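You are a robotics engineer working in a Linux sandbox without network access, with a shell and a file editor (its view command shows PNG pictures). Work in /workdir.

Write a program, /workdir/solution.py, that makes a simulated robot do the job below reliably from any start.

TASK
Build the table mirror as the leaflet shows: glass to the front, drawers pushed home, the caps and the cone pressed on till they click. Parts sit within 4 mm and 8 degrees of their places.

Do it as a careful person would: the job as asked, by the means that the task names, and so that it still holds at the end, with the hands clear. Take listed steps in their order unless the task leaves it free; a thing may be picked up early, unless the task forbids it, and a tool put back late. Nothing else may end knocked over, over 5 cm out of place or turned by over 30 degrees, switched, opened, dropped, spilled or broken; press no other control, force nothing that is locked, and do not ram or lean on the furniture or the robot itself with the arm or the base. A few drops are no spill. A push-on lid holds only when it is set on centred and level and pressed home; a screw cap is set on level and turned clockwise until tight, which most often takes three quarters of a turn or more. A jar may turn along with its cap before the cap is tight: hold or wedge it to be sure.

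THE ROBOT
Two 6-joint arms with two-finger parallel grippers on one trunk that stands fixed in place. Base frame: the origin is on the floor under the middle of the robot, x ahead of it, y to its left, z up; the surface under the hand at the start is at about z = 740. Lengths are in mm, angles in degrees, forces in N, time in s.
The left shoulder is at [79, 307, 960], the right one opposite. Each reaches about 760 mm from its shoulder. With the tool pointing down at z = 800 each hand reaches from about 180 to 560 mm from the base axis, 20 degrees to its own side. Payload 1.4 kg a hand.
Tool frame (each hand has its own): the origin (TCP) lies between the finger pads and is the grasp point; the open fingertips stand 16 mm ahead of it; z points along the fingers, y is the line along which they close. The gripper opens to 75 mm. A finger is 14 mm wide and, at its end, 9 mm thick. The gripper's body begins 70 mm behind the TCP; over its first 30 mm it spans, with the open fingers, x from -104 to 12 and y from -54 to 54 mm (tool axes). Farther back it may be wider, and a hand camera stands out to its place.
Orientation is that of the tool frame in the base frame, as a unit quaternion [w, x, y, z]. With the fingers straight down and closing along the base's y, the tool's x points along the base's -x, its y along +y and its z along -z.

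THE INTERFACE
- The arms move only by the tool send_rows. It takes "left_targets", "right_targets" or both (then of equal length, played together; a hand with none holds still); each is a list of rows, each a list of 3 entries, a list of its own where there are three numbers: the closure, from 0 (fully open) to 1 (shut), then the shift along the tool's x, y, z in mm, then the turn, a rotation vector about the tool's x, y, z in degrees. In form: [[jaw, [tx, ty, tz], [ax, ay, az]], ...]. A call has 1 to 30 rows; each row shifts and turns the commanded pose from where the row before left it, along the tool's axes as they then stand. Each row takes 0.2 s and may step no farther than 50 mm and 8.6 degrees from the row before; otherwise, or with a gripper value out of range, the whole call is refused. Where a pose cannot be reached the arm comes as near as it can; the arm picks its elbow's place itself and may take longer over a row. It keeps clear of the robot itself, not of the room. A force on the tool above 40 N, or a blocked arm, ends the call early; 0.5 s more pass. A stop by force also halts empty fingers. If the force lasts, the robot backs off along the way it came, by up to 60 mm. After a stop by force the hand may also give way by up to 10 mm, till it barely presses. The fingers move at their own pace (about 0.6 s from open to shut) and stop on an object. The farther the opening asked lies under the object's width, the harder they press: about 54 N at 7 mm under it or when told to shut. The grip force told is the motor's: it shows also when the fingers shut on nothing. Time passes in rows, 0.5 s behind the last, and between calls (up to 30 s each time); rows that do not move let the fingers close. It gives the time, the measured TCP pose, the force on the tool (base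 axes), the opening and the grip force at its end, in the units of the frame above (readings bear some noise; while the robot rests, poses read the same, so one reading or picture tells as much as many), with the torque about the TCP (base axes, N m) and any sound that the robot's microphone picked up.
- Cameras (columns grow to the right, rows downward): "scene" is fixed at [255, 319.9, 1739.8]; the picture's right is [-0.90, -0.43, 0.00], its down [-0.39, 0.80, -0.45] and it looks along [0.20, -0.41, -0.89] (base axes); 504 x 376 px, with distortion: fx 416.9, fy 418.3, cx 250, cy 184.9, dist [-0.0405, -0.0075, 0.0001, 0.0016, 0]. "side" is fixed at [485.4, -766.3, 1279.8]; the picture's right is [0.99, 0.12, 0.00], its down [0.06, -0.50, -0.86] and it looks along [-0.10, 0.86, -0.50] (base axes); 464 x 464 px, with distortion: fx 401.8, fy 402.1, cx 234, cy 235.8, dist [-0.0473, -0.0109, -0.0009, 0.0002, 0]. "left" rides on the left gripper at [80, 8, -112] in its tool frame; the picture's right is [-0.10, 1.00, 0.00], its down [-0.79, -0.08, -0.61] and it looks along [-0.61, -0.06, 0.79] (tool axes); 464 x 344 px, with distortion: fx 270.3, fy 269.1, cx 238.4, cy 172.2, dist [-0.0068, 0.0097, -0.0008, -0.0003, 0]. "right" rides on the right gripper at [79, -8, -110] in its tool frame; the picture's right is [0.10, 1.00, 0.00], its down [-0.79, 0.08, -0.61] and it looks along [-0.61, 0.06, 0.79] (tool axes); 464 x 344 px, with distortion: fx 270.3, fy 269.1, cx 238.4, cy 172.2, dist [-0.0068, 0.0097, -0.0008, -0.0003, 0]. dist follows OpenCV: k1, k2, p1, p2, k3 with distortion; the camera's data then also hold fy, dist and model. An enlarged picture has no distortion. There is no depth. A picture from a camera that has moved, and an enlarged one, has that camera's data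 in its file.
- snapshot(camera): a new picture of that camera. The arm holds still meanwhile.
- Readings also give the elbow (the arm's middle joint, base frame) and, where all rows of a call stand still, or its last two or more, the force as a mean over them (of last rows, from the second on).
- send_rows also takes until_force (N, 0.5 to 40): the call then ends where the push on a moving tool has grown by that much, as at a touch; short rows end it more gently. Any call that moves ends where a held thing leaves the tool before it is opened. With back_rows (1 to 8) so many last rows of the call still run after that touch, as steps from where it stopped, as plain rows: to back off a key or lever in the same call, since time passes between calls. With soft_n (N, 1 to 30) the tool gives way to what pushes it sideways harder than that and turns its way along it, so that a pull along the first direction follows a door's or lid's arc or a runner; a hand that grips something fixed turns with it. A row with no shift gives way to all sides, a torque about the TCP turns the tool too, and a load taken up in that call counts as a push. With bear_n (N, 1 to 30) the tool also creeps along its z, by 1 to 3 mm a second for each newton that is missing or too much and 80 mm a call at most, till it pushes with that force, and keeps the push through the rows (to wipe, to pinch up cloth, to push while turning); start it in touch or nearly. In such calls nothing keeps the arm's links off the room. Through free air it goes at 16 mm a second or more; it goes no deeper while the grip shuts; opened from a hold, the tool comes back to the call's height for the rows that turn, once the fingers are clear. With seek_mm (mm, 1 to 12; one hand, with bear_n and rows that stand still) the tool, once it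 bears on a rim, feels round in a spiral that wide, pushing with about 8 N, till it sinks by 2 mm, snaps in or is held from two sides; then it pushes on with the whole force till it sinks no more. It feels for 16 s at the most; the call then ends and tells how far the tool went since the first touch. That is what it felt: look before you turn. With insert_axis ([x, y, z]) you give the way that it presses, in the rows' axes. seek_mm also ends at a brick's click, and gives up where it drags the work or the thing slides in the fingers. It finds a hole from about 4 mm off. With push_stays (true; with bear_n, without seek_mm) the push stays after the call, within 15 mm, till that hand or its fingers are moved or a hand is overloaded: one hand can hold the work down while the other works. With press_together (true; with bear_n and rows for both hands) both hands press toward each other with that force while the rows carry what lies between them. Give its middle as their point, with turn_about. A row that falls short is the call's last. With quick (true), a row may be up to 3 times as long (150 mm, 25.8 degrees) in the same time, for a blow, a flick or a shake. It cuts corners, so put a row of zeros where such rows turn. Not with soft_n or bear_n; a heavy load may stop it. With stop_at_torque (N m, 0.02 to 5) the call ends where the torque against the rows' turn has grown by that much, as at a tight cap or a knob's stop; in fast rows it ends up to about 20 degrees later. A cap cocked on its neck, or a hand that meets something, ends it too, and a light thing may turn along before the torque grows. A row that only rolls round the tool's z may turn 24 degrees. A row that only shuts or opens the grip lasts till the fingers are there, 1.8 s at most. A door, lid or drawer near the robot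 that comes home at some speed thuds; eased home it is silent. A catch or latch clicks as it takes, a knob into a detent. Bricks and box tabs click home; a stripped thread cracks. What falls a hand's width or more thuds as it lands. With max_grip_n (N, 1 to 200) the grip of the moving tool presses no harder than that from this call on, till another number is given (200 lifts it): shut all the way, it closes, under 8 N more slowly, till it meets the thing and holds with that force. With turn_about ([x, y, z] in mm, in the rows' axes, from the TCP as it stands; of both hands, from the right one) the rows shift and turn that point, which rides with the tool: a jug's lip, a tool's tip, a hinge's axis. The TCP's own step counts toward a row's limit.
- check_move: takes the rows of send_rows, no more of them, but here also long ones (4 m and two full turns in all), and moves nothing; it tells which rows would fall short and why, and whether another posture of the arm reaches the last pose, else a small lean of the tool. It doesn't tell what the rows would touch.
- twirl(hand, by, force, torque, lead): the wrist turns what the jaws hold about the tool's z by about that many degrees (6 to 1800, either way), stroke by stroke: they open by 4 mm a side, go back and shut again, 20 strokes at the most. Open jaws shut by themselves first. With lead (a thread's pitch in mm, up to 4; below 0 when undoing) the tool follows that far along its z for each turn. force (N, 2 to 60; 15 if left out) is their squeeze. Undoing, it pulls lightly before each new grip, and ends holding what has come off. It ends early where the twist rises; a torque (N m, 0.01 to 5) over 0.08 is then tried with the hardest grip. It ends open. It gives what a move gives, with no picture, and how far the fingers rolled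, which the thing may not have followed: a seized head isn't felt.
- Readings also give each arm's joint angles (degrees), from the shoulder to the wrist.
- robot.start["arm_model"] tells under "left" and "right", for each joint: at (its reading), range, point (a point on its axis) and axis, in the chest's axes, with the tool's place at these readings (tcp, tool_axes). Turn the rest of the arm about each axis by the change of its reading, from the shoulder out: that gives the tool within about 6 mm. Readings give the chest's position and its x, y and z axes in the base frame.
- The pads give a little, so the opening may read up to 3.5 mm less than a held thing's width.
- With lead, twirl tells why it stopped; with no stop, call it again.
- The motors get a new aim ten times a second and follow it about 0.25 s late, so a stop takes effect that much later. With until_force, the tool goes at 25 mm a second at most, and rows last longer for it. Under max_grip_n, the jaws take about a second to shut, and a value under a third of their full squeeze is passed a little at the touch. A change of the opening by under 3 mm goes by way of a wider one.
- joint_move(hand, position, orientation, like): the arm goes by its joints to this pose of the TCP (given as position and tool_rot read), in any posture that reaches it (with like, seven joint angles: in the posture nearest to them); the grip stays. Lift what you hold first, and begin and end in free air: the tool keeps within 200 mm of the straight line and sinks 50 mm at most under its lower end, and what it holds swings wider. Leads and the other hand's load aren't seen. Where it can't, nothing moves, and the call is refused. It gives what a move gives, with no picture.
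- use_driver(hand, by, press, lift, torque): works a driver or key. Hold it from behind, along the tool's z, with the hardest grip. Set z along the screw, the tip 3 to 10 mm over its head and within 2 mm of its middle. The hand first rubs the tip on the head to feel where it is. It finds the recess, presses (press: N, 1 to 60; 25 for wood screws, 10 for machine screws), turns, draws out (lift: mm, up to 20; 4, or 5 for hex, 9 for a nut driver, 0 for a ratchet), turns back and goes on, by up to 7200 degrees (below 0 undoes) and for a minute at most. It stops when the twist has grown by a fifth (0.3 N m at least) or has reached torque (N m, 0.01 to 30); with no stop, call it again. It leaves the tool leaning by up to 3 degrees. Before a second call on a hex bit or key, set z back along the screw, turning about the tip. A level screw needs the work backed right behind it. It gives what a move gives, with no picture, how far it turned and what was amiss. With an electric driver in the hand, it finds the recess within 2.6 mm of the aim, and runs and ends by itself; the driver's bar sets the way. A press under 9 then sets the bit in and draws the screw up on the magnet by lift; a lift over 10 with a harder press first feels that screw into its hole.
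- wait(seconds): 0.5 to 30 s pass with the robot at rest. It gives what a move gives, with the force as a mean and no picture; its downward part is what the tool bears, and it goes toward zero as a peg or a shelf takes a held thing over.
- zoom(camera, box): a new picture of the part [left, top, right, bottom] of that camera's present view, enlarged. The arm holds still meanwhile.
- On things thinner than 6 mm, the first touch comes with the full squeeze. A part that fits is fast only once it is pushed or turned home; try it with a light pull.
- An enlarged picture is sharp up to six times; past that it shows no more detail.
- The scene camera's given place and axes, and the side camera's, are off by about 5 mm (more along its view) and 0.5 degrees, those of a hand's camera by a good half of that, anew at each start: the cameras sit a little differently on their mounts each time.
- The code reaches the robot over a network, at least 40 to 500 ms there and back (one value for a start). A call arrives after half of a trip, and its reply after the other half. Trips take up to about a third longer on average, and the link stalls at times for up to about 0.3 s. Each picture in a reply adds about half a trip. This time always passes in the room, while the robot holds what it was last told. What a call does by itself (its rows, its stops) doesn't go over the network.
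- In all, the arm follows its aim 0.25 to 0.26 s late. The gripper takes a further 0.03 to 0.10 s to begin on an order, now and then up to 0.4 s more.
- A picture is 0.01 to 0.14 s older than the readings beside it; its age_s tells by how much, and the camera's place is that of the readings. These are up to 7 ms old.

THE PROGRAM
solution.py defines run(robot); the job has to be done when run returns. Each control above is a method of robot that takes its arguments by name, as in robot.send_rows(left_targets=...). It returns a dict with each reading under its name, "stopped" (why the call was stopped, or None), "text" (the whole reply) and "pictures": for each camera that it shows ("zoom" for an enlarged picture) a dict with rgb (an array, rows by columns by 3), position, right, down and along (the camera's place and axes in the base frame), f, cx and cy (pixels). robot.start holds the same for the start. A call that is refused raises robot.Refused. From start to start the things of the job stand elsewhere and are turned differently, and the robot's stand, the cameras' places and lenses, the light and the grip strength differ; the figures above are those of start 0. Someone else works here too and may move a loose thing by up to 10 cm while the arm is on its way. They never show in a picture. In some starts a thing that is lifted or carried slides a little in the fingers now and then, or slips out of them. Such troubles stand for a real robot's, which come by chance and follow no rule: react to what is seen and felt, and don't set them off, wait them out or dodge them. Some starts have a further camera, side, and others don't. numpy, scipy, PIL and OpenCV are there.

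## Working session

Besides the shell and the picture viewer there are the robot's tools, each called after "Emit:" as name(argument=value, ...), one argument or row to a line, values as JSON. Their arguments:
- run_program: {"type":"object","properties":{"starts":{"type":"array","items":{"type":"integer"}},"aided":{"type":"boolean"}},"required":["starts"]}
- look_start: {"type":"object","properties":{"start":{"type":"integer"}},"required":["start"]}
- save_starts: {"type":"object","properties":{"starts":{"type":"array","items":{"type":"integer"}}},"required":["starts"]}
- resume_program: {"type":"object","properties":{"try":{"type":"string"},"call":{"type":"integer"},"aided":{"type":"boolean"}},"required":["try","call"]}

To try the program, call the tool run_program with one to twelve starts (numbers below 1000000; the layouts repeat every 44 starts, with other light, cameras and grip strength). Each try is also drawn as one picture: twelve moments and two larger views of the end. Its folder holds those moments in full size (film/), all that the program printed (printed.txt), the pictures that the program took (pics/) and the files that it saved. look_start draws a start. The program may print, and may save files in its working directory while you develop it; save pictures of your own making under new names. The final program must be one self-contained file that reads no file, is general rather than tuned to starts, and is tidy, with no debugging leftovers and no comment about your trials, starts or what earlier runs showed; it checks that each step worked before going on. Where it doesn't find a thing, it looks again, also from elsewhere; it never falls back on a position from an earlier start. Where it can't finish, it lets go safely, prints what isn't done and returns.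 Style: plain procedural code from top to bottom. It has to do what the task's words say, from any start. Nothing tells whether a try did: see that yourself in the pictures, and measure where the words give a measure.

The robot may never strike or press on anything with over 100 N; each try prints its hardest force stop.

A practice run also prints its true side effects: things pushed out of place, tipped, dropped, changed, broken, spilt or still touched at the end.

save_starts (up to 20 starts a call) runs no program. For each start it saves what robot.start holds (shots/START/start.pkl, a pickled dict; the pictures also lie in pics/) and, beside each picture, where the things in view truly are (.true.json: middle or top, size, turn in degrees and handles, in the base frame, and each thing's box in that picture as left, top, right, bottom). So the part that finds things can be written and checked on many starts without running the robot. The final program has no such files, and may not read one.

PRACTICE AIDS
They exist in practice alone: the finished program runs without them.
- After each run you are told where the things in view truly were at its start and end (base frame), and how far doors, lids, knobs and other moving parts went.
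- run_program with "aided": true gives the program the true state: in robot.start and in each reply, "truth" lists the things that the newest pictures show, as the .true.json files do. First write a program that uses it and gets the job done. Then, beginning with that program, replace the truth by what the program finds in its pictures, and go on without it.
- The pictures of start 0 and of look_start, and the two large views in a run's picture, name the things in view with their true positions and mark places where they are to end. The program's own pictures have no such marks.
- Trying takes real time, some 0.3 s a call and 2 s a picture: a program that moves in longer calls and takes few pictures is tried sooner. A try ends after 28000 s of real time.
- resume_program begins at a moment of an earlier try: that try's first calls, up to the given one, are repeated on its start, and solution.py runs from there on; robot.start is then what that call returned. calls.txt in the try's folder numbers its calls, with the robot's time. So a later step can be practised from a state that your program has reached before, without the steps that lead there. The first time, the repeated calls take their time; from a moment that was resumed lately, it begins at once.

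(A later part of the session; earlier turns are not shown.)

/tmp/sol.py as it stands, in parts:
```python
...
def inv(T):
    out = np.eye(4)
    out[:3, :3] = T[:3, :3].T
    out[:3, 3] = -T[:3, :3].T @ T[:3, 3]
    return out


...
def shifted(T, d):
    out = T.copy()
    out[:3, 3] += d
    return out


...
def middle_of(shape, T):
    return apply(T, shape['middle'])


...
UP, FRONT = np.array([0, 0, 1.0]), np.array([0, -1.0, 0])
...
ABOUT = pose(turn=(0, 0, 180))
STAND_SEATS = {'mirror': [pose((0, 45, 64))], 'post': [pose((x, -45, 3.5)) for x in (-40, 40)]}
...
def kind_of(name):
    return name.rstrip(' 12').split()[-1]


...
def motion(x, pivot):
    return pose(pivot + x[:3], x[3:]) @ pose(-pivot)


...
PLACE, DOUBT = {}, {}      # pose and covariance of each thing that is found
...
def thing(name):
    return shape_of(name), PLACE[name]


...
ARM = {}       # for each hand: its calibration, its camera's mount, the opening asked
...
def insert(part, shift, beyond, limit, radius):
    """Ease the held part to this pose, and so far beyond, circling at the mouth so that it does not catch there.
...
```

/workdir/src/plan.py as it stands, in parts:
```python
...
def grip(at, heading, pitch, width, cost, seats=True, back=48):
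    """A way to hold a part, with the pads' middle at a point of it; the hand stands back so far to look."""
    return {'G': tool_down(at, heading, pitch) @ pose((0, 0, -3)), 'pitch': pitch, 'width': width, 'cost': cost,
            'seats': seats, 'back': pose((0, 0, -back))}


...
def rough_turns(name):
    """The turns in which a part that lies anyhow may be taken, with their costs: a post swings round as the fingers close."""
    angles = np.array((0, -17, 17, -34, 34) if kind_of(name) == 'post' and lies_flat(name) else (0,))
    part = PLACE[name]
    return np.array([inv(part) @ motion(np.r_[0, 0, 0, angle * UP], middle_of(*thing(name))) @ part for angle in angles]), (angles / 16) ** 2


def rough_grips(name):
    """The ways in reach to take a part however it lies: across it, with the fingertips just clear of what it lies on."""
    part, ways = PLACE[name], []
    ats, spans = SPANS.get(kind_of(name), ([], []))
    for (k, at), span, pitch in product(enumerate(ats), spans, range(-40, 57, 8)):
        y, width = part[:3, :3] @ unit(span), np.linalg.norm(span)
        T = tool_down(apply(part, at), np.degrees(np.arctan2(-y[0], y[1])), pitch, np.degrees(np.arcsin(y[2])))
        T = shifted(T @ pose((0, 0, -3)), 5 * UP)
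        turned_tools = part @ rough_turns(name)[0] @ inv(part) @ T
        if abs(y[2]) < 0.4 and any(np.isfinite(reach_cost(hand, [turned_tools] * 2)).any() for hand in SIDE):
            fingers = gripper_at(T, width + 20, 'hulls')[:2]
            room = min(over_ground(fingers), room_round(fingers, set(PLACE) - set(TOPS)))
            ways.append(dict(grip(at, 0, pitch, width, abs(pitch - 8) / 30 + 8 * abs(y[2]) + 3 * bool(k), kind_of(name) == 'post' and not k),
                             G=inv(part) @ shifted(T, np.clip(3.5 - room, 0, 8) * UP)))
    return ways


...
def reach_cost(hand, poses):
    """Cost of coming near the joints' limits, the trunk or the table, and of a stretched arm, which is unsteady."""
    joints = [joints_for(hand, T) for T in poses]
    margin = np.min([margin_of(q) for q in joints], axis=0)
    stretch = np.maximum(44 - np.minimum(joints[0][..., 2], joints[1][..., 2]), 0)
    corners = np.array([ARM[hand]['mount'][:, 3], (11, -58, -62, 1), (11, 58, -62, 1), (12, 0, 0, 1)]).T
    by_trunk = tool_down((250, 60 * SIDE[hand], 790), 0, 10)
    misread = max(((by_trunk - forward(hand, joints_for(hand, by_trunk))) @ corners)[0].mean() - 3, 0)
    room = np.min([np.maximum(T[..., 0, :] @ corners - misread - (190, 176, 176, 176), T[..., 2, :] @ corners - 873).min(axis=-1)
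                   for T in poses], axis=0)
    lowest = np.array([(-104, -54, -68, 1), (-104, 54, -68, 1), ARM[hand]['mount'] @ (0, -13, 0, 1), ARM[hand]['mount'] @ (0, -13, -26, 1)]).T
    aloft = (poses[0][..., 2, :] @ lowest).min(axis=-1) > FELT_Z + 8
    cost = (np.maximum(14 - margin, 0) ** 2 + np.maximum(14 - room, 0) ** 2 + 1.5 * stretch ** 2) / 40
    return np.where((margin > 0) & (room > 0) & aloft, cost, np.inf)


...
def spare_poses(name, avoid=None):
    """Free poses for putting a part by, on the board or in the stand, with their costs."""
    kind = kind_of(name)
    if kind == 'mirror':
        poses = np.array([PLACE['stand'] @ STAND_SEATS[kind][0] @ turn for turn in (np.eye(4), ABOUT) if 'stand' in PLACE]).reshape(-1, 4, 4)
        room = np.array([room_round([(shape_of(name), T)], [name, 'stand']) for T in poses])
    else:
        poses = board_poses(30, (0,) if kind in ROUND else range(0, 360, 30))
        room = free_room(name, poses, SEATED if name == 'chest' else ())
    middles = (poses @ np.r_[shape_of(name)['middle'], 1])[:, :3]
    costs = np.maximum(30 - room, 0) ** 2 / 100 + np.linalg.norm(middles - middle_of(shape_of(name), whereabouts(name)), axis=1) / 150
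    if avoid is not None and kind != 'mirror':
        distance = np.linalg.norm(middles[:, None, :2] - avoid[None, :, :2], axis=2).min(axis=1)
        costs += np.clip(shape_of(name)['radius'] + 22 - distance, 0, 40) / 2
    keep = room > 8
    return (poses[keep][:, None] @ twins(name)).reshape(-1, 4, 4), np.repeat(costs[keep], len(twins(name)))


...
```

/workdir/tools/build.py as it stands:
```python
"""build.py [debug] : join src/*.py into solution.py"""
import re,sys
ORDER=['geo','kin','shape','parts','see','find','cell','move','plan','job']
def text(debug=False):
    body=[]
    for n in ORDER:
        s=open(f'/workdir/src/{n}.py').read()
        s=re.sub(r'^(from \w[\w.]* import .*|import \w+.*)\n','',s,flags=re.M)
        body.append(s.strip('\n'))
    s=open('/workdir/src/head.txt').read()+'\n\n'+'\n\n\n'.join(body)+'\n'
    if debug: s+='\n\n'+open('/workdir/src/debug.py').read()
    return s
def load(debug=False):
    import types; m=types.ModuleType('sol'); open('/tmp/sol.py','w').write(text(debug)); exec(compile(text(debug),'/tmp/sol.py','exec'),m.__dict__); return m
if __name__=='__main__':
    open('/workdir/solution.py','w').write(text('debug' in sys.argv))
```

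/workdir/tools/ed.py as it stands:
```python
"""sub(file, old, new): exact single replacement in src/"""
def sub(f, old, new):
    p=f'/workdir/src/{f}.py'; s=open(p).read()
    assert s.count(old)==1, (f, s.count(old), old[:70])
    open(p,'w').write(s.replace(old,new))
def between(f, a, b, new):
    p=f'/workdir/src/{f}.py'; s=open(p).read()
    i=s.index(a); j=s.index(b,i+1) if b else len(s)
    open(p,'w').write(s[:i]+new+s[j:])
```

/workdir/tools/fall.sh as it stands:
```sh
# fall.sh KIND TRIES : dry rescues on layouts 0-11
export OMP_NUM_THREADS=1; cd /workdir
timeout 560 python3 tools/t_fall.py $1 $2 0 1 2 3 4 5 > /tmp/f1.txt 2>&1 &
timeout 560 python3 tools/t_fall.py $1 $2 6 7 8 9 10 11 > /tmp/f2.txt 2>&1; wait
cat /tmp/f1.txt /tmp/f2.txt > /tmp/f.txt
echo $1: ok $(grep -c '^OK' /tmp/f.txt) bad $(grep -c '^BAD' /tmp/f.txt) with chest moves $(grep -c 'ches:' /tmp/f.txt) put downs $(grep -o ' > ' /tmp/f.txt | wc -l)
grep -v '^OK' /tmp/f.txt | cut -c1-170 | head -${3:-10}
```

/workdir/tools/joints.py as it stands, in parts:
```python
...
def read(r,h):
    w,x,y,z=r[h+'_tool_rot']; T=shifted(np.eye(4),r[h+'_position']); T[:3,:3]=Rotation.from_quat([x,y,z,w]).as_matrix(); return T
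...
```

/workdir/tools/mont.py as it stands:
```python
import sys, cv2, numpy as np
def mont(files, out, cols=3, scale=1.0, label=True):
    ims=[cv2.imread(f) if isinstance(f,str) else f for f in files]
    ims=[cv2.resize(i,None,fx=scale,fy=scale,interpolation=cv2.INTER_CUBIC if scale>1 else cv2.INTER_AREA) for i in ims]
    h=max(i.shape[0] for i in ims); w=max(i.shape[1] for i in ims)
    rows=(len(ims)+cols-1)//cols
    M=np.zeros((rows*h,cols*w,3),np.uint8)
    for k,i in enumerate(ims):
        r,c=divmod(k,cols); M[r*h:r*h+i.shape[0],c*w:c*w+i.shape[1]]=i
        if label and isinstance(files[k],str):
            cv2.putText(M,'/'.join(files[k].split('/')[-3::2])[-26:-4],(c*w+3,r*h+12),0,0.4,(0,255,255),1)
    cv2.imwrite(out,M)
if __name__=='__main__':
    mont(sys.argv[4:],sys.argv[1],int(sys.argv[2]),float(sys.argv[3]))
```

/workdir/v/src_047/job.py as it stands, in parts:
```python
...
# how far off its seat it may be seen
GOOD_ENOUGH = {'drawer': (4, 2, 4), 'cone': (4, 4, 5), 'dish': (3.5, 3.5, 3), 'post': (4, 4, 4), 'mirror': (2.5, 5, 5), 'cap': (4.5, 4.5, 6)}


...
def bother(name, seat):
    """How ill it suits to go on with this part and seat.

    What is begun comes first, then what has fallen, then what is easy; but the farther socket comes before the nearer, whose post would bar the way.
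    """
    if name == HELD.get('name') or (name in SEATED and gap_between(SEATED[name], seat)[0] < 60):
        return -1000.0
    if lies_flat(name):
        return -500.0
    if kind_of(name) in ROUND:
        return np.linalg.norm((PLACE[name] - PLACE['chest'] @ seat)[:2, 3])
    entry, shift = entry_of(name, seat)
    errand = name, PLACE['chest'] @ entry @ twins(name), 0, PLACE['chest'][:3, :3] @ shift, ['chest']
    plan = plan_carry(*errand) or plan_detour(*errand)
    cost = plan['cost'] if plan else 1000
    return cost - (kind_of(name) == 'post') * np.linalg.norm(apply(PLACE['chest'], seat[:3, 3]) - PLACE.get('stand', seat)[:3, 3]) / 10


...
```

```bash
cd /workdir; python3 - <<'E'
import sys; sys.path.insert(0,'tools')
from ed import *
sub('plan',"""    part = PLACE[name]
    return np.array([inv(part) @ motion(np.r_[0, 0, 0, angle * UP], middle_of(*thing(name))) @ part for angle in angles]), (angles / 16) ** 2
""","""    part, middle = PLACE[name], middle_of(*thing(name))
    return np.array([inv(part) @ motion(np.r_[0, 0, 0, angle * UP], middle) @ part for angle in angles]), (angles / 16) ** 2
""")
sub('plan',"""            ways.append(dict(grip(at, 0, pitch, width, abs(pitch - 8) / 30 + 8 * abs(y[2]) + 3 * bool(k), kind_of(name) == 'post' and not k),
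                             G=inv(part) @ shifted(T, np.clip(3.5 - room, 0, 8) * UP)))
""","""            way = grip(at, 0, pitch, width, abs(pitch - 8) / 30 + 8 * abs(y[2]) + 3 * bool(k), kind_of(name) == 'post' and not k)
            ways.append(dict(way, G=inv(part) @ shifted(T, np.clip(3.5 - room, 0, 8) * UP)))
""")
sub('plan',"""    lowest = np.array([(-104, -54, -68, 1), (-104, 54, -68, 1), ARM[hand]['mount'] @ (0, -13, 0, 1), ARM[hand]['mount'] @ (0, -13, -26, 1)]).T
""","""    lowest = np.array([(-104, y, -68, 1) for y in (-54, 54)] + [ARM[hand]['mount'] @ (0, -13, z, 1) for z in (0, -26)]).T
""")
sub('plan',"""        poses = np.array([PLACE['stand'] @ STAND_SEATS[kind][0] @ turn for turn in (np.eye(4), ABOUT) if 'stand' in PLACE]).reshape(-1, 4, 4)
""","""        poses = PLACE['stand'] @ STAND_SEATS[kind][0] @ np.array([np.eye(4), ABOUT]) if 'stand' in PLACE else np.zeros((0, 4, 4))
""")
sub('job',"""'post': (4, 4, 4), 'mirror': (2.5, 5, 5), 'cap': (4.5, 4.5, 6)}""","""'post': (4, 4, 4),
               'mirror': (2.5, 5, 5), 'cap': (4.5, 4.5, 6)}""")
sub('job',"""then what is easy; but the farther socket comes before the nearer, whose post would bar the way.""","""then what is easy;
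    but the farther socket comes before the nearer, whose post would bar the way.""")
E
cat tools/t_plan.py | head -30; (OMP_NUM_THREADS=1 timeout 500 python3 tools/t_plan.py 0 2>&1 | tail -8) & (OMP_NUM_THREADS=1 timeout 500 sh tools/fall.sh post 2 2>&1 | tail -8); wait
```

```text
"""dry run of the job on true layouts, with a perfect arm and perfect looks"""
import sys; sys.path.insert(0,'/workdir/tools')
import build, time, numpy as np
from dv import full_truth
m=build.load()
Q={}; GAP={}; OUT=[]; N=[0]
def begin(s):
    for st in (m.JOB,m.ARM,m.HELD,m.SEATED,m.PLACE,m.DOUBT,m.DONE,m.UNSURE): st.clear()
    m.PLACE.update(full_truth(s)); m.note_elbow_room(); m.JOB.update(heard='',troubles=0,casts={},drops={},tight=[])
    for n in m.PLACE: m.DOUBT[n]=m.spread(1,1,1,1,1,1)
    for h,y in (('left',8),('right',-8)):
        M=m.pose((80,y,-112),(0,-37.6,0))@m.pose(turn=(0,0,90))
        m.ARM[h]={'x':np.zeros(24),'mount':M,'gap':75,'tuned':True,'lens':{'K':np.array([[270,0,238],[0,270,172],[0,0,1.]]),'size':np.array([464,344])}}
        Q[h]=m.forward(h,m.PARKED); GAP[h]=75
m.begin=begin
m.read_pose=lambda h:Q[h]
m.read_gap=lambda h:GAP[h]
W=[0]
def command(control,**kw):
    N[0]+=1
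    for h in m.SIDE:
        for jaw,t,r in kw.get(h+'_targets',[]):
            assert np.linalg.norm(t)<=50 and np.linalg.norm(r)<=8.6,(t,r)
            Q[h]=Q[h]@m.pose(t,r); GAP[h]=W[0] if jaw==1 else 75*(1-jaw)
            if m.margin_of(m.inverse(h,Q[h]))<-1: OUT.append('LIM')
    m.JOB['heard']+=' snap'
    return {'stopped':None,'text':''}
m.command=command
def look(*a,**k): N[0]+=2; return 'found'
m.look=look; m.check_fork=lambda *a:None; m.look_across=lambda *a:None
0 dish:Lp12c2 > ches:Rp12c5 >@(448,-86,-129) purp:Lp30c1 /l[.3,.4] gree:Lp30c0 /r[-.6,.2] pink:Lp30c2 /r[-.6,.2] cone:Rp12c0 dish:Lp22c0 post:Rp24c0 post:Rp24c0 mirr:Rp15l5c2 cap :Rp37c1 cap :Rp22c0 [The mirror is built.] 26s n435
post: ok 21 bad 3 with chest moves 8 put downs 22
BAD 1 0 [178.  51.] [ost 1 cannot be put by] ches:Lp12c6 >@(311,152,-95) [ost 1 cannot be put by] ches:Lp12c7 >@(318,236,-95) [ost 1 cannot be put by] ches:Lp12c7 >@(363,
BAD 2 0 [176.  60.] [ost 2 cannot be put by] ches:Lp12c9 >@(401,121,-93) [ost 2 cannot be put by] ches:Lp12c9 >@(448,95,-103) [ost 2 cannot be put by] ches:Lp12c10 >@(427
BAD 9 0 [179.  72.] [ost 1 cannot be put by] ches:Lp12c6 >@(331,109,-91) [ost 1 cannot be put by] ches:Lp12c7 >@(330,61,-91) [ost 1 cannot be put by] ches:Rp0c6 >@(378,73
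```

```bash
cd /workdir; python3 tools/build.py; python3 -c "import ast;ast.parse(open('solution.py').read())"; cp -r src v/src_048; cp solution.py v/solution_048.py; md5sum solution.py
```

```text
e4c14d32166259098c4cd4e538912e37  solution.py
```

Emit:
run_program(
  starts=[36,37,38,39,40,41,42,43],
)

```text
start 36: the program ran to its end; ended at 786 s after 477 calls; force stops 0; side effects: none; picture: runs/048_start36/film.png
truly, at the start (base frame, mm): cream drawer chest middle [503.0, 115.0, 785.0], turned 31.0 degrees; green mini drawer middle [388.0, 349.0, 765.0], turned -93.0 degrees; pink mini drawer middle [534.0, 341.0, 765.0], turned -93.0 degrees; purple mini drawer middle [383.0, 259.0, 765.0], turned -93.0 degrees; gold mirror post middle [449.0, -75.0, 805.0], turned -93.0 degrees; gold mirror post middle [445.0, -155.0, 805.0], turned -93.0 degrees; round pink mirror middle [536.0, -119.0, 812.0], turned -93.0 degrees; blue earring dish middle [309.0, 70.0, 756.0], turned -127.0 degrees; white post cap middle [350.0, -45.0, 759.0], turned -93.0 degrees; white post cap middle [359.0, -96.0, 759.0], turned -91.0 degrees; yellow ring cone middle [344.0, -165.0, 773.0], turned -93.0 degrees; green felt board middle [447.0, 91.0, 744.0], turned -93.0 degrees; folded lilac t-shirt middle [469.0, -434.0, 769.0], turned -89.0 degrees; folded lilac t-shirt middle [486.0, -429.0, 749.0], turned -91.0 degrees; wooden parts stand middle [492.0, -117.0, 781.0], turned -93.0 degrees
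truly, at the end (base frame, mm): cream drawer chest middle [435.0, 72.0, 785.0], turned -133.0 degrees; green mini drawer middle [474.0, 124.0, 777.0], turned -134.0 degrees; pink mini drawer middle [430.0, 77.0, 777.0], turned -134.0 degrees; purple mini drawer middle [387.0, 30.0, 777.0], turned -132.0 degrees; gold mirror post middle [504.0, 109.0, 854.0], turned -133.0 degrees; gold mirror post middle [404.0, 0.0, 853.0], turned -133.0 degrees; round pink mirror middle [454.0, 54.0, 885.0], turned -133.0 degrees; blue earring dish middle [448.0, 115.0, 808.0], turned -170.0 degrees; white post cap middle [404.0, 0.0, 910.0], turned -121.0 degrees; white post cap middle [504.0, 108.0, 910.0], turned -74.0 degrees; yellow ring cone middle [385.0, 51.0, 825.0], turned 150.0 degrees; folded lilac t-shirt middle [469.0, -434.0, 769.0], turned -89.0 degrees; folded lilac t-shirt middle [486.0, -429.0, 749.0], turned -91.0 degrees
Trouble: the chest is not seen where it was
Trouble: the cap 1 is not seen where it was
The mirror is built.

start 37: the program ran to its end; ended at 1112 s after 603 calls; force stops 0; side effects: none; picture: runs/048_start37/film.png
truly, at the start (base frame, mm): cream drawer chest middle [390.0, -130.0, 785.0], turned -79.0 degrees; green mini drawer middle [318.0, 120.0, 765.0], turned -91.0 degrees; pink mini drawer middle [465.0, 116.0, 765.0], turned -91.0 degrees; purple mini drawer middle [316.0, 30.0, 765.0], turned -91.0 degrees; gold mirror post middle [390.0, -302.0, 805.0], turned -91.0 degrees; gold mirror post middle [388.0, -382.0, 805.0], turned -91.0 degrees; round pink mirror middle [479.0, -344.0, 812.0], turned -91.0 degrees; blue earring dish middle [541.0, -2.0, 755.0], turned -68.0 degrees; white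 post cap middle [276.0, -267.0, 759.0], turned -21.0 degrees; white post cap middle [280.0, -323.0, 759.0], turned 52.0 degrees; yellow ring cone middle [287.0, -413.0, 773.0], turned -91.0 degrees; green felt board middle [384.0, -137.0, 744.0], turned -91.0 degrees; wooden parts stand middle [434.0, -343.0, 781.0], turned -91.0 degrees; folded lilac t-shirt middle [419.0, -634.0, 769.0], turned -89.0 degrees; folded lilac t-shirt middle [436.0, -629.0, 749.0], turned -91.0 degrees
truly, at the end (base frame, mm): cream drawer chest middle [468.0, -120.0, 785.0], turned -92.0 degrees; green mini drawer middle [463.0, -56.0, 777.0], turned -90.0 degrees; pink mini drawer middle [461.0, -120.0, 777.0], turned -90.0 degrees; purple mini drawer middle [460.0, -184.0, 777.0], turned -92.0 degrees; gold mirror post middle [496.0, -47.0, 853.0], turned 88.0 degrees; gold mirror post middle [493.0, -195.0, 853.0], turned 88.0 degrees; round pink mirror middle [494.0, -122.0, 885.0], turned -92.0 degrees; blue earring dish middle [451.0, -81.0, 808.0], turned 84.0 degrees; white post cap middle [493.0, -195.0, 910.0], turned -7.0 degrees; white post cap middle [496.0, -47.0, 910.0], turned 65.0 degrees; yellow ring cone middle [445.0, -170.0, 825.0], turned -168.0 degrees; wooden parts stand middle [434.0, -343.0, 781.0], turned -92.0 degrees; white washing basket middle [475.0, 340.0, 785.0], turned 180.0 degrees; lilac t-shirt middle [498.0, 348.0, 788.0]; green felt board middle [384.0, -137.0, 744.0], turned -91.0 degrees; folded lilac t-shirt middle [419.0, -634.0, 769.0], turned -89.0 degrees
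Trouble: the dish is not seen where it was
Trouble: the mirror has left the fingers
The mirror is built.

start 38: the program ran to its end; ended at 921 s after 510 calls; force stops 0; side effects: none; picture: runs/048_start38/film.png
truly, at the start (base frame, mm): cream drawer chest middle [404.0, -2.0, 785.0], turned 151.0 degrees; green mini drawer middle [306.0, 266.0, 765.0], turned -90.0 degrees; pink mini drawer middle [453.0, 266.0, 765.0], turned -90.0 degrees; purple mini drawer middle [306.0, 176.0, 765.0], turned -90.0 degrees; gold mirror post middle [388.0, -154.0, 805.0], turned -90.0 degrees; gold mirror post middle [388.0, -234.0, 805.0], turned -90.0 degrees; round pink mirror middle [478.0, -194.0, 812.0], turned -90.0 degrees; blue earring dish middle [211.0, 209.0, 752.0], turned -158.0 degrees; white post cap middle [288.0, -129.0, 759.0], turned -90.0 degrees; white post cap middle [288.0, -189.0, 759.0], turned -90.0 degrees; yellow ring cone middle [288.0, -249.0, 773.0], turned -90.0 degrees; green felt board middle [378.0, 11.0, 744.0], turned -90.0 degrees; folded lilac t-shirt middle [419.0, -484.0, 769.0], turned -89.0 degrees; folded lilac t-shirt middle [436.0, -479.0, 749.0], turned -91.0 degrees; wooden parts stand middle [433.0, -194.0, 781.0], turned -90.0 degrees
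truly, at the end (base frame, mm): cream drawer chest middle [466.0, 34.0, 785.0], turned -90.0 degrees; green mini drawer middle [459.0, 98.0, 777.0], turned -90.0 degrees; pink mini drawer middle [459.0, 34.0, 777.0], turned -90.0 degrees; purple mini drawer middle [459.0, -30.0, 777.0], turned -91.0 degrees; gold mirror post middle [492.0, 108.0, 853.0], turned -90.0 degrees; gold mirror post middle [492.0, -40.0, 853.0], turned -90.0 degrees; round pink mirror middle [492.0, 34.0, 885.0], turned -90.0 degrees; blue earring dish middle [446.0, 75.0, 808.0], turned 82.0 degrees; white post cap middle [492.0, -40.0, 910.0], turned -75.0 degrees; white post cap middle [492.0, 108.0, 910.0], turned -59.0 degrees; yellow ring cone middle [444.0, -16.0, 825.0], turned -165.0 degrees; folded lilac t-shirt middle [419.0, -484.0, 769.0], turned -89.0 degrees; folded lilac t-shirt middle [436.0, -479.0, 749.0], turned -91.0 degrees; wooden parts stand middle [433.0, -194.0, 781.0], turned -90.0 degrees; white washing basket middle [475.0, 490.0, 785.0], turned -180.0 degrees; lilac t-shirt middle [497.0, 498.0, 788.0]
Trouble: the dish is not seen where it was
Trouble: the post 1 lies too far out for this grip
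The mirror is built.

start 39: the program ran to its end; ended at 961 s after 490 calls; force stops 0; side effects: none; picture: runs/048_start39/film.png
truly, at the start (base frame, mm): cream drawer chest middle [426.0, 66.0, 785.0], turned -63.0 degrees; green mini drawer middle [407.0, 316.0, 765.0], turned -90.0 degrees; pink mini drawer middle [540.0, 336.0, 765.0], turned 161.0 degrees; purple mini drawer middle [407.0, 226.0, 765.0], turned -90.0 degrees; gold mirror post middle [490.0, -103.0, 805.0], turned -90.0 degrees; gold mirror post middle [491.0, -183.0, 805.0], turned -90.0 degrees; round pink mirror middle [581.0, -143.0, 812.0], turned -90.0 degrees; blue earring dish middle [619.0, 75.0, 756.0], turned -61.0 degrees; white post cap middle [390.0, -79.0, 759.0], turned -90.0 degrees; white post cap middle [391.0, -139.0, 759.0], turned -90.0 degrees; yellow ring cone middle [410.0, -201.0, 773.0], turned 157.0 degrees; green felt board middle [480.0, 62.0, 744.0], turned -90.0 degrees; wooden parts stand middle [536.0, -143.0, 781.0], turned -90.0 degrees; folded lilac t-shirt middle [519.0, -434.0, 769.0], turned -89.0 degrees; folded lilac t-shirt middle [536.0, -429.0, 749.0], turned -91.0 degrees
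truly, at the end (base frame, mm): cream drawer chest middle [444.0, 51.0, 785.0], turned -140.0 degrees; green mini drawer middle [489.0, 98.0, 777.0], turned -141.0 degrees; pink mini drawer middle [440.0, 57.0, 777.0], turned -141.0 degrees; purple mini drawer middle [391.0, 16.0, 777.0], turned -139.0 degrees; gold mirror post middle [404.0, -16.0, 853.0], turned -140.0 degrees; gold mirror post middle [518.0, 79.0, 853.0], turned -140.0 degrees; round pink mirror middle [461.0, 31.0, 885.0], turned -140.0 degrees; blue earring dish middle [463.0, 92.0, 808.0], turned -51.0 degrees; white post cap middle [404.0, -16.0, 910.0], turned -125.0 degrees; white post cap middle [518.0, 79.0, 910.0], turned -20.0 degrees; yellow ring cone middle [392.0, 36.0, 825.0], turned 167.0 degrees; folded lilac t-shirt middle [519.0, -434.0, 769.0], turned -89.0 degrees; folded lilac t-shirt middle [536.0, -429.0, 749.0], turned -91.0 degrees
Trouble: the dish lies too far out for this grip
The mirror is built.

start 40: the program ran to its end; ended at 925 s after 449 calls; force stops 0; side effects: none; picture: runs/048_start40/film.png
truly, at the start (base frame, mm): cream drawer chest middle [416.0, -31.0, 785.0], turned -52.0 degrees; green mini drawer middle [359.0, 222.0, 765.0], turned -88.0 degrees; pink mini drawer middle [494.0, 196.0, 765.0], turned -15.0 degrees; purple mini drawer middle [362.0, 132.0, 765.0], turned -88.0 degrees; gold mirror post middle [457.0, -195.0, 805.0], turned -88.0 degrees; gold mirror post middle [460.0, -275.0, 805.0], turned -88.0 degrees; round pink mirror middle [548.0, -231.0, 812.0], turned -88.0 degrees; blue earring dish middle [598.0, 255.0, 752.0], turned 163.0 degrees; white post cap middle [356.0, -173.0, 759.0],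 turned -88.0 degrees; white post cap middle [358.0, -233.0, 759.0], turned -88.0 degrees; yellow ring cone middle [360.0, -293.0, 773.0], turned -88.0 degrees; white washing basket middle [525.0, 440.0, 785.0], turned 180.0 degrees; lilac t-shirt middle [548.0, 448.0, 788.0]; wooden parts stand middle [503.0, -233.0, 781.0], turned -88.0 degrees; green felt board middle [441.0, -30.0, 744.0], turned -88.0 degrees; folded lilac t-shirt middle [469.0, -534.0, 769.0], turned -89.0 degrees
truly, at the end (base frame, mm): cream drawer chest middle [455.0, -22.0, 785.0], turned -128.0 degrees; green mini drawer middle [488.0, 33.0, 777.0], turned -129.0 degrees; pink mini drawer middle [449.0, -17.0, 777.0], turned -129.0 degrees; purple mini drawer middle [410.0, -69.0, 777.0], turned -128.0 degrees; gold mirror post middle [430.0, -96.0, 853.0], turned -128.0 degrees; gold mirror post middle [521.0, 21.0, 854.0], turned -128.0 degrees; round pink mirror middle [475.0, -38.0, 885.0], turned -128.0 degrees; blue earring dish middle [465.0, 22.0, 808.0], turned 114.0 degrees; white post cap middle [430.0, -96.0, 910.0], turned -156.0 degrees; white post cap middle [521.0, 21.0, 910.0], turned -95.0 degrees; yellow ring cone middle [406.0, -48.0, 825.0], turned 159.0 degrees; folded lilac t-shirt middle [469.0, -534.0, 769.0], turned -89.0 degrees; folded lilac t-shirt middle [486.0, -529.0, 749.0], turned -91.0 degrees; white washing basket middle [525.0, 440.0, 785.0], turned 180.0 degrees
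Trouble: the chest has left the fingers
The mirror is built.

start 41: the program ran to its end; ended at 1156 s after 578 calls; force stops 0; side effects: none; picture: runs/048_start41/film.png
truly, at the start (base frame, mm): cream drawer chest middle [415.0, -30.0, 785.0], turned 34.0 degrees; green mini drawer middle [263.0, 215.0, 765.0], turned -90.0 degrees; pink mini drawer middle [423.0, 235.0, 765.0], turned -117.0 degrees; purple mini drawer middle [263.0, 125.0, 765.0], turned -90.0 degrees; gold mirror post middle [345.0, -205.0, 805.0], turned -90.0 degrees; gold mirror post middle [345.0, -285.0, 805.0], turned -90.0 degrees; round pink mirror middle [435.0, -245.0, 812.0], turned -90.0 degrees; blue earring dish middle [179.0, -16.0, 754.0], turned 78.0 degrees; white post cap middle [245.0, -180.0, 759.0], turned -90.0 degrees; white post cap middle [257.0, -228.0, 759.0], turned -68.0 degrees; yellow ring cone middle [245.0, -300.0, 773.0], turned -90.0 degrees; wooden parts stand middle [390.0, -245.0, 781.0], turned -90.0 degrees; green felt board middle [335.0, -40.0, 744.0], turned -90.0 degrees; folded lilac t-shirt middle [369.0, -534.0, 769.0], turned -89.0 degrees; folded lilac t-shirt middle [386.0, -529.0, 749.0], turned -91.0 degrees; table mirror leaflet middle [668.0, -79.0, 873.0], turned -85.0 degrees
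truly, at the end (base frame, mm): cream drawer chest middle [373.0, -49.0, 785.0], turned -150.0 degrees; green mini drawer middle [426.0, -11.0, 777.0], turned -151.0 degrees; pink mini drawer middle [370.0, -43.0, 777.0], turned -150.0 degrees; purple mini drawer middle [313.0, -76.0, 777.0], turned -151.0 degrees; gold mirror post middle [345.0, -205.0, 805.0], turned -90.0 degrees; gold mirror post middle [345.0, -285.0, 805.0], turned -90.0 degrees; round pink mirror middle [435.0, -245.0, 812.0], turned -90.0 degrees; blue earring dish middle [178.0, -16.0, 754.0], turned 78.0 degrees; white post cap middle [245.0, -180.0, 759.0], turned -90.0 degrees; white post cap middle [257.0, -228.0, 759.0], turned -68.0 degrees; yellow ring cone middle [319.0, -55.0, 825.0], turned 77.0 degrees; folded lilac t-shirt middle [369.0, -534.0, 769.0], turned -89.0 degrees; wooden parts stand middle [390.0, -245.0, 781.0], turned -90.0 degrees; white washing basket middle [425.0, 440.0, 785.0], turned 180.0 degrees; lilac t-shirt middle [448.0, 448.0, 788.0]; folded lilac t-shirt middle [386.0, -529.0, 749.0], turned -91.0 degrees
Trouble: not found: dish
Trouble: the dish is not where it seemed to be
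Trouble: the dish is not where it seemed to be
Trouble: not found: dish
Trouble: the dish is not where it seemed to be
Trouble: not found: dish
Trouble: the dish is not where it seemed to be
Trouble: the dish is not where it seemed to be
Trouble: not found: dish
Trouble: the dish is not where it seemed to be
Trouble: the dish is not where it seemed to be
Trouble: not found: dish
Not done: mirror, post 1, post 2, dish, cap 1, cap 2

start 42: the program ran to its end; ended at 963 s after 573 calls; force stops 0; side effects: none; picture: runs/048_start42/film.png
truly, at the start (base frame, mm): cream drawer chest middle [581.0, 31.0, 785.0], turned 123.0 degrees; green mini drawer middle [413.0, 265.0, 765.0], turned -90.0 degrees; pink mini drawer middle [573.0, 256.0, 765.0], turned -104.0 degrees; purple mini drawer middle [413.0, 175.0, 765.0], turned -90.0 degrees; gold mirror post middle [495.0, -155.0, 805.0], turned -90.0 degrees; gold mirror post middle [495.0, -235.0, 805.0], turned -90.0 degrees; round pink mirror middle [585.0, -195.0, 812.0], turned -90.0 degrees; blue earring dish middle [400.0, 63.0, 756.0], turned -163.0 degrees; white post cap middle [395.0, -130.0, 759.0], turned -90.0 degrees; white post cap middle [395.0, -190.0, 759.0], turned -90.0 degrees; yellow ring cone middle [395.0, -250.0, 773.0], turned -90.0 degrees; folded lilac t-shirt middle [519.0, -484.0, 769.0], turned -89.0 degrees; folded lilac t-shirt middle [536.0, -479.0, 749.0], turned -91.0 degrees; white washing basket middle [575.0, 490.0, 785.0], turned -180.0 degrees; lilac t-shirt middle [597.0, 498.0, 788.0]
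truly, at the end (base frame, mm): cream drawer chest middle [462.0, -7.0, 785.0], turned -130.0 degrees; green mini drawer middle [498.0, 46.0, 777.0], turned -131.0 degrees; pink mini drawer middle [457.0, -3.0, 777.0], turned -131.0 degrees; purple mini drawer middle [416.0, -52.0, 777.0], turned -131.0 degrees; gold mirror post middle [434.0, -81.0, 853.0], turned -130.0 degrees; gold mirror post middle [530.0, 32.0, 853.0], turned -130.0 degrees; round pink mirror middle [482.0, -24.0, 885.0], turned -130.0 degrees; blue earring dish middle [473.0, 36.0, 808.0], turned -73.0 degrees; white post cap middle [434.0, -81.0, 910.0], turned -115.0 degrees; white post cap middle [530.0, 32.0, 910.0], turned -11.0 degrees; yellow ring cone middle [413.0, -31.0, 825.0], turned 154.0 degrees; folded lilac t-shirt middle [519.0, -484.0, 769.0], turned -89.0 degrees
Trouble: the dish is not seen where it was
Trouble: the cap 2 is not seen where it was
Trouble: the cap 1 is not seen where it was
The mirror is built.

start 43: the program ran to its end; ended at 886 s after 554 calls; force stops 0; side effects: none; picture: runs/048_start43/film.png
truly, at the start (base frame, mm): cream drawer chest middle [458.0, 20.0, 785.0], turned 83.0 degrees; green mini drawer middle [469.0, 284.0, 765.0], turned -116.0 degrees; pink mini drawer middle [610.0, 265.0, 765.0], turned -90.0 degrees; purple mini drawer middle [463.0, 175.0, 765.0], turned -90.0 degrees; gold mirror post middle [545.0, -155.0, 805.0], turned -90.0 degrees; gold mirror post middle [545.0, -235.0, 805.0], turned -90.0 degrees; round pink mirror middle [635.0, -195.0, 812.0], turned -90.0 degrees; blue earring dish middle [696.0, 153.0, 753.0], turned 152.0 degrees; white post cap middle [445.0, -130.0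, 759.0], turned -90.0 degrees; white post cap middle [445.0, -190.0, 759.0], turned -90.0 degrees; yellow ring cone middle [445.0, -250.0, 773.0], turned -90.0 degrees; folded lilac t-shirt middle [569.0, -484.0, 769.0], turned -89.0 degrees; folded lilac t-shirt middle [586.0, -479.0, 749.0], turned -91.0 degrees; white washing basket middle [625.0, 490.0, 785.0], turned -180.0 degrees; lilac t-shirt middle [647.0, 498.0, 788.0]
truly, at the end (base frame, mm): cream drawer chest middle [465.0, 3.0, 785.0], turned -90.0 degrees; green mini drawer middle [458.0, 68.0, 777.0], turned -90.0 degrees; pink mini drawer middle [457.0, 3.0, 777.0], turned -91.0 degrees; purple mini drawer middle [458.0, -60.0, 777.0], turned -90.0 degrees; gold mirror post middle [491.0, -71.0, 853.0], turned -90.0 degrees; gold mirror post middle [490.0, 77.0, 853.0], turned -90.0 degrees; round pink mirror middle [490.0, 3.0, 885.0], turned -90.0 degrees; blue earring dish middle [445.0, 42.0, 808.0], turned -88.0 degrees; white post cap middle [491.0, -71.0, 910.0], turned -105.0 degrees; white post cap middle [490.0, 77.0, 910.0], turned -135.0 degrees; yellow ring cone middle [443.0, -47.0, 825.0], turned -165.0 degrees
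Trouble: the pink drawer is not seen where it was
Trouble: the dish lies too far out for this grip
The mirror is built.
```

```bash
cd /workdir; ls runs/048_start41 runs/048_start41/pics | head -70 | tr '\n' ' '; echo; sed -n 1,40p runs/048_start41/calls.txt | cut -c1-140
```

```text
runs/048_start41: calls.txt film film.png pics printed.txt solution.py  runs/048_start41/pics: 000_left.json 000_left.png 000_right.json 000_right.png 000_scene.json 000_scene.png 000_side.json 000_side.png 002_left.json 002_left.png 003_right.json 003_right.png 009_scene.json 009_scene.png 010_zoom.json 010_zoom.png 011_zoom.json 011_zoom.png 012_zoom.json 012_zoom.png 013_zoom.json 013_zoom.png 014_side.json 014_side.png 016_zoom.json 016_zoom.png 017_zoom.json 017_zoom.png 019_left.json 019_left.png 021_zoom.json 021_zoom.png 022_left.json 022_left.png 024_left.json 024_left.png 025_zoom.json 025_zoom.png 027_left.json 027_left.png 029_left.json 029_left.png 036_right.json 036_right.png 037_zoom.json 037_zoom.png 038_right.json 038_right.png 040_right.json 040_right.png 042_zoom.json 042_zoom.png 043_right.json 043_right.png 046_right.json 046_right.png 049_right.json 049_right.png 050_zoom.json 050_zoom.png 052_right.json 
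1 1.2 s wait
2 1.6 s snapshot
3 2.2 s snapshot
4 4.3 s wait
5 9.8 s send_rows
6 15.2 s send_rows
7 15.6 s snapshot
8 17.4 s zoom
9 17.9 s zoom
10 18.5 s zoom
11 19.1 s zoom
12 24.0 s snapshot
13 24.6 s zoom
14 25.1 s zoom
15 29.3 s send_rows
16 29.7 s snapshot
17 30.3 s zoom
18 31.0 s snapshot
19 34.5 s send_rows
20 34.9 s snapshot
21 35.4 s zoom
22 36.1 s snapshot
23 40.6 s send_rows
24 41.0 s snapshot
25 48.6 s send_rows
26 52.3 s send_rows
27 55.2 s send_rows
28 55.6 s snapshot
29 56.1 s zoom
30 56.8 s snapshot
31 60.0 s send_rows
32 60.4 s snapshot
33 61.0 s zoom
34 61.7 s snapshot
35 66.3 s send_rows
36 66.7 s snapshot
37 77.3 s send_rows
38 77.7 s snapshot
39 78.7 s zoom
40 81.9 s send_rows
```

Emit:
look_start(
  start=41,
)

```text
clock: 0.0
left_position: [273.0, 16.0, 991.7]
left_tool_rot: [0.001, 0.002, 1.0, 0.0]
left_force: [-0.2, -0.2, 0.6]
left_moment: [-0.01, -0.04, 0.02]
left_finger_gap: 74.8
left_gripper_force: 0.0
left_joint angles: [47.9, 25.3, 0.0, 70.9, 83.8, 90.1, 47.7]
left_elbow: [148.5, 202.7, 1197.0]
right_position: [324.0, -274.4, 991.8]
right_tool_rot: [0.001, -0.001, 1.0, 0.002]
right_force: [-1.0, -0.6, -0.2]
right_moment: [0.0, 0.04, -0.01]
right_finger_gap: 75.2
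right_gripper_force: 0.2
right_joint angles: [4.7, 7.9, 0.0, 93.5, 78.5, 89.8, 4.6]
right_elbow: [118.0, -295.3, 1221.0]
chest position: [-0.1, 0.1, 959.9]
chest axes: [[1.0, 0.0, 0.0], [0.0, 1.0, 0.0], [0.0, 0.0, 1.0]]
pictures: runs/049_start41/pics/000_scene.png, runs/049_start41/pics/000_right.png, runs/049_start41/pics/000_left.png, runs/049_start41/pics/000_side.png
```

```bash
cd /workdir; P=runs/048_start41/pics; python3 tools/mont.py v/a.png 3 1.0 $P/009_scene.png $P/014_side.png $P/000_left.png $P/010_zoom.png $P/011_zoom.png $P/016_zoom.png; cat $P/009_scene.json
```

```text
{"position": [14.3, -37.1, 1740.5], "right": [0.0146, -0.9999, 0.0], "down": [-0.9213, -0.0134, -0.3887], "along": [0.3886, 0.0057, -0.9214], "f": 489.9, "cx": 250.0, "cy": 184.9, "fy": 491.6, "dist": [-0.0405, -0.0075, 0.0001, 0.0016, 0], "model": "radial", "age_s": 0.112}
```

View /workdir/v/a.png

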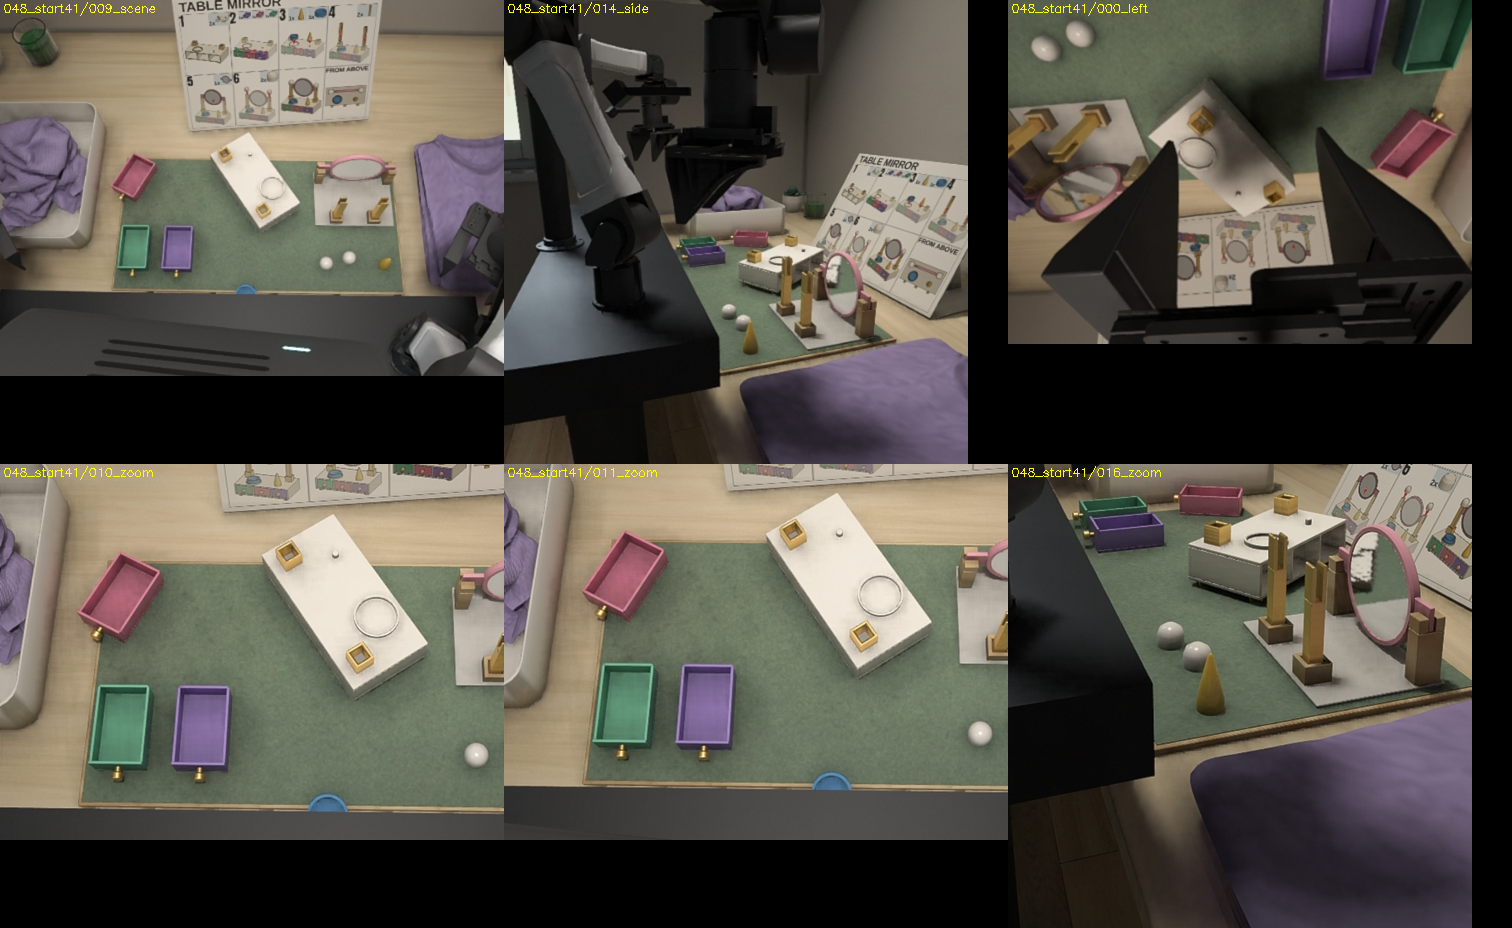

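Emit:
save_starts(
  starts=[41,85,129,173,217,261,36,37,38,39,40,42,43],
)

```text
shots/41: start.pkl, pics/000_scene.true.json, pics/000_right.true.json, pics/000_left.true.json, pics/000_side.true.json
shots/85: start.pkl, pics/000_scene.true.json, pics/000_right.true.json, pics/000_left.true.json, pics/000_side.true.json
shots/129: start.pkl, pics/000_scene.true.json, pics/000_right.true.json, pics/000_left.true.json, pics/000_side.true.json
shots/173: start.pkl, pics/000_scene.true.json, pics/000_right.true.json, pics/000_left.true.json, pics/000_side.true.json
shots/217: start.pkl, pics/000_scene.true.json, pics/000_right.true.json, pics/000_left.true.json, pics/000_side.true.json
shots/261: start.pkl, pics/000_scene.true.json, pics/000_right.true.json, pics/000_left.true.json, pics/000_side.true.json
shots/36: start.pkl, pics/000_scene.true.json, pics/000_right.true.json, pics/000_left.true.json, pics/000_side.true.json
shots/37: start.pkl, pics/000_scene.true.json, pics/000_right.true.json, pics/000_left.true.json, pics/000_side.true.json
shots/38: start.pkl, pics/000_scene.true.json, pics/000_right.true.json, pics/000_left.true.json, pics/000_side.true.json
shots/39: start.pkl, pics/000_scene.true.json, pics/000_right.true.json, pics/000_left.true.json, pics/000_side.true.json
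shots/40: start.pkl, pics/000_scene.true.json, pics/000_right.true.json, pics/000_left.true.json, pics/000_side.true.json
shots/42: start.pkl, pics/000_scene.true.json, pics/000_right.true.json, pics/000_left.true.json, pics/000_side.true.json
shots/43: start.pkl, pics/000_scene.true.json, pics/000_right.true.json, pics/000_left.true.json, pics/000_side.true.json
```

```bash
cd /workdir; sed -n 30,80p tools/t_plan.py; cat tools/dv.py; cat tools/t_lost.py | head -50
```

```text
m.look=look; m.check_fork=lambda *a:None; m.look_across=lambda *a:None
m.measure=lambda name,seat,play:(seat,0.8,True)
m.survey=lambda:[m.park(h) for h in m.SIDE]
_take=m.take
def take(name,plan,*a):
    W[0]=plan['way']['width']
    OUT.append(f"{name[:4]}:{plan['hand'][0].upper()}p{plan['way']['pitch']}"+(f"l{m.tilt_of(plan['turn']):.0f}" if name=='mirror' else '')+f"c{plan['cost']:.0f}")
    _take(name,plan,*a)
m.take=take
_pd=m.put_down
def put_down(goal):
    OUT.append('>'+(f'@({goal[0,3]:.0f},{goal[1,3]:.0f},{m.yaw_of(goal):.0f})' if m.HELD['name']=='chest' else ''))
    _pd(goal)
m.put_down=put_down
_pp=m.plan_push
def plan_push(name):
    h,G=_pp(name); OUT.append(f'/{h[0]}{G[:3,2].round(1).tolist()[:2]}'.replace(' ','').replace('0.','.')); return h,G
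m.plan_push=plan_push
_w=m.watch
def watch(T):
    _w(T)
    h=m.OTHER[m.HELD['hand']]
    if np.abs(m.read_joints(h)-m.PARKED).max()<4: OUT.append('NOWATCH')
m.watch=watch
m.examine=lambda n:m.UNSURE.discard(n)
m.print=lambda *a:OUT.append('['+' '.join(map(str,a))+']')
if __name__=='__main__':
  for s in map(int,sys.argv[1:]):
    OUT.clear(); t=time.time(); N[0]=0
    m.run(s)
    print(s,' '.join(OUT),f'{time.time()-t:.0f}s n{N[0]}',flush=True)
import sys,pickle,json,glob,time; sys.path.insert(0,'/workdir/src'); sys.path.insert(0,'/workdir/tools')
from see import *
from kin import *
from parts import *
from mont import mont
np.set_printoptions(precision=2,suppress=True,linewidth=200)
def draw(view,things,others=(),scale=1.5,col=(0,255,255),im=None,text=None):
    if im is None: im=cv2.resize(view['rgb'][...,::-1],None,fx=scale,fy=scale,interpolation=cv2.INTER_CUBIC).copy()
    if things:
        pts,way,w,o=outline(view,things,others,spacing=4)
        for p in project(view,pts)[0]:
            q=(p+0.5)*scale-0.5
            cv2.circle(im,(int(q[0]*16),int(q[1]*16)),10,col,-1,cv2.LINE_AA,4)
    if text: cv2.putText(im,text,(3,14),0,0.45,(255,255,255),1)
    return im
def truth_world(things):
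    W={};n={'post':0,'cap':0}
    for t in things:
        nm=t['name']; c=np.array(t['centre'])
        if 'yaw' not in t: continue
        T=pose(c,(0,0,t['yaw']))
        if 'chest' in nm: W['chest']=T@pose((0,0,-37))
        elif 'drawer' in nm: W[nm.split()[0]+' drawer']=T@pose((0,-37.5,-17))
        elif 'cap' in nm: n['cap']+=1; W[f"cap {n['cap']}"]=T@pose((0,0,-11))
        elif 'post' in nm: n['post']+=1; W[f"post {n['post']}"]=T@pose((0,0,-53.5))
        elif 'round' in nm: W['mirror']=T
        elif 'dish' in nm: W['dish']=T@pose((0,0,-8))
        elif 'cone' in nm: W['cone']=T@pose((0,0,-25))
        elif 'stand' in nm: W['stand']=T@pose((0,0,-33))
        elif 'board' in nm: W['board']=T@pose((0,0,4))
    return W
def start_truth(s):
    T={}
    for f in glob.glob(f'/workdir/shots/{s}/pics/*.true.json'):
        for t in json.load(open(f))['things']: T[(t['name'],tuple(t['centre']))]=t
    return list(T.values())
def full_truth(s):
    W=truth_world(start_truth(s))
    if 'stand' not in W: W['stand']=W['mirror']@pose((0,-45,-64))
    if 'board' not in W: W['board']=W['stand']@pose((-205,-55,0))
    return W
"""search for fallen parts again in the recorded surveys: t_lost.py RUN..."""
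import sys,re; sys.path.insert(0,'/workdir/tools')
from st import *
import st
for run in sys.argv[1:]:
    R=replies(run); said=[]
    m._say=lambda *a:said.append(' '.join(map(str,a)))
    snaps=[i for i,r in enumerate(R) if r[0]=='snapshot' and r[1].get('camera')=='scene']
    at(run,snaps[0]-1); m.overview('scene'); first=m.JOB['first']
    for n,name in re.findall(r'\[(\d+)\] TROUBLE the (.*) has left the fingers',open(f'/workdir/runs/{run}/debug.txt').read()):
        k=next(i for i in snaps if i>int(n))
        at(run,k-1); m.JOB['first']=first; m.JOB['troubles']=1
        m.JOB['drops']={a:(b[0][0] if isinstance(b,list) else b) for a,b in m.JOB['drops'].items()}
        said.clear(); v=m.overview('scene'); m.take_stock(v,m.loose())
        cv2.imwrite(f'/tmp/w/ch_{run}_{n}.png',np.hstack([v['rgb'][...,::-1],np.repeat((v['changes']*255).astype(np.uint8)[...,None],3,2)]))
        for s in said:
            if 'SEEK '+name in s:
                sc=sorted(map(float,re.findall(r'(\d\.\d\d)\(',s)))[::-1]
                print(run,n,name,sc[:1],s.split(') ')[-1][:0],s[s.find(' at '):][:150] if ' at ' in s else 'NONE')
    st._R.clear()
```

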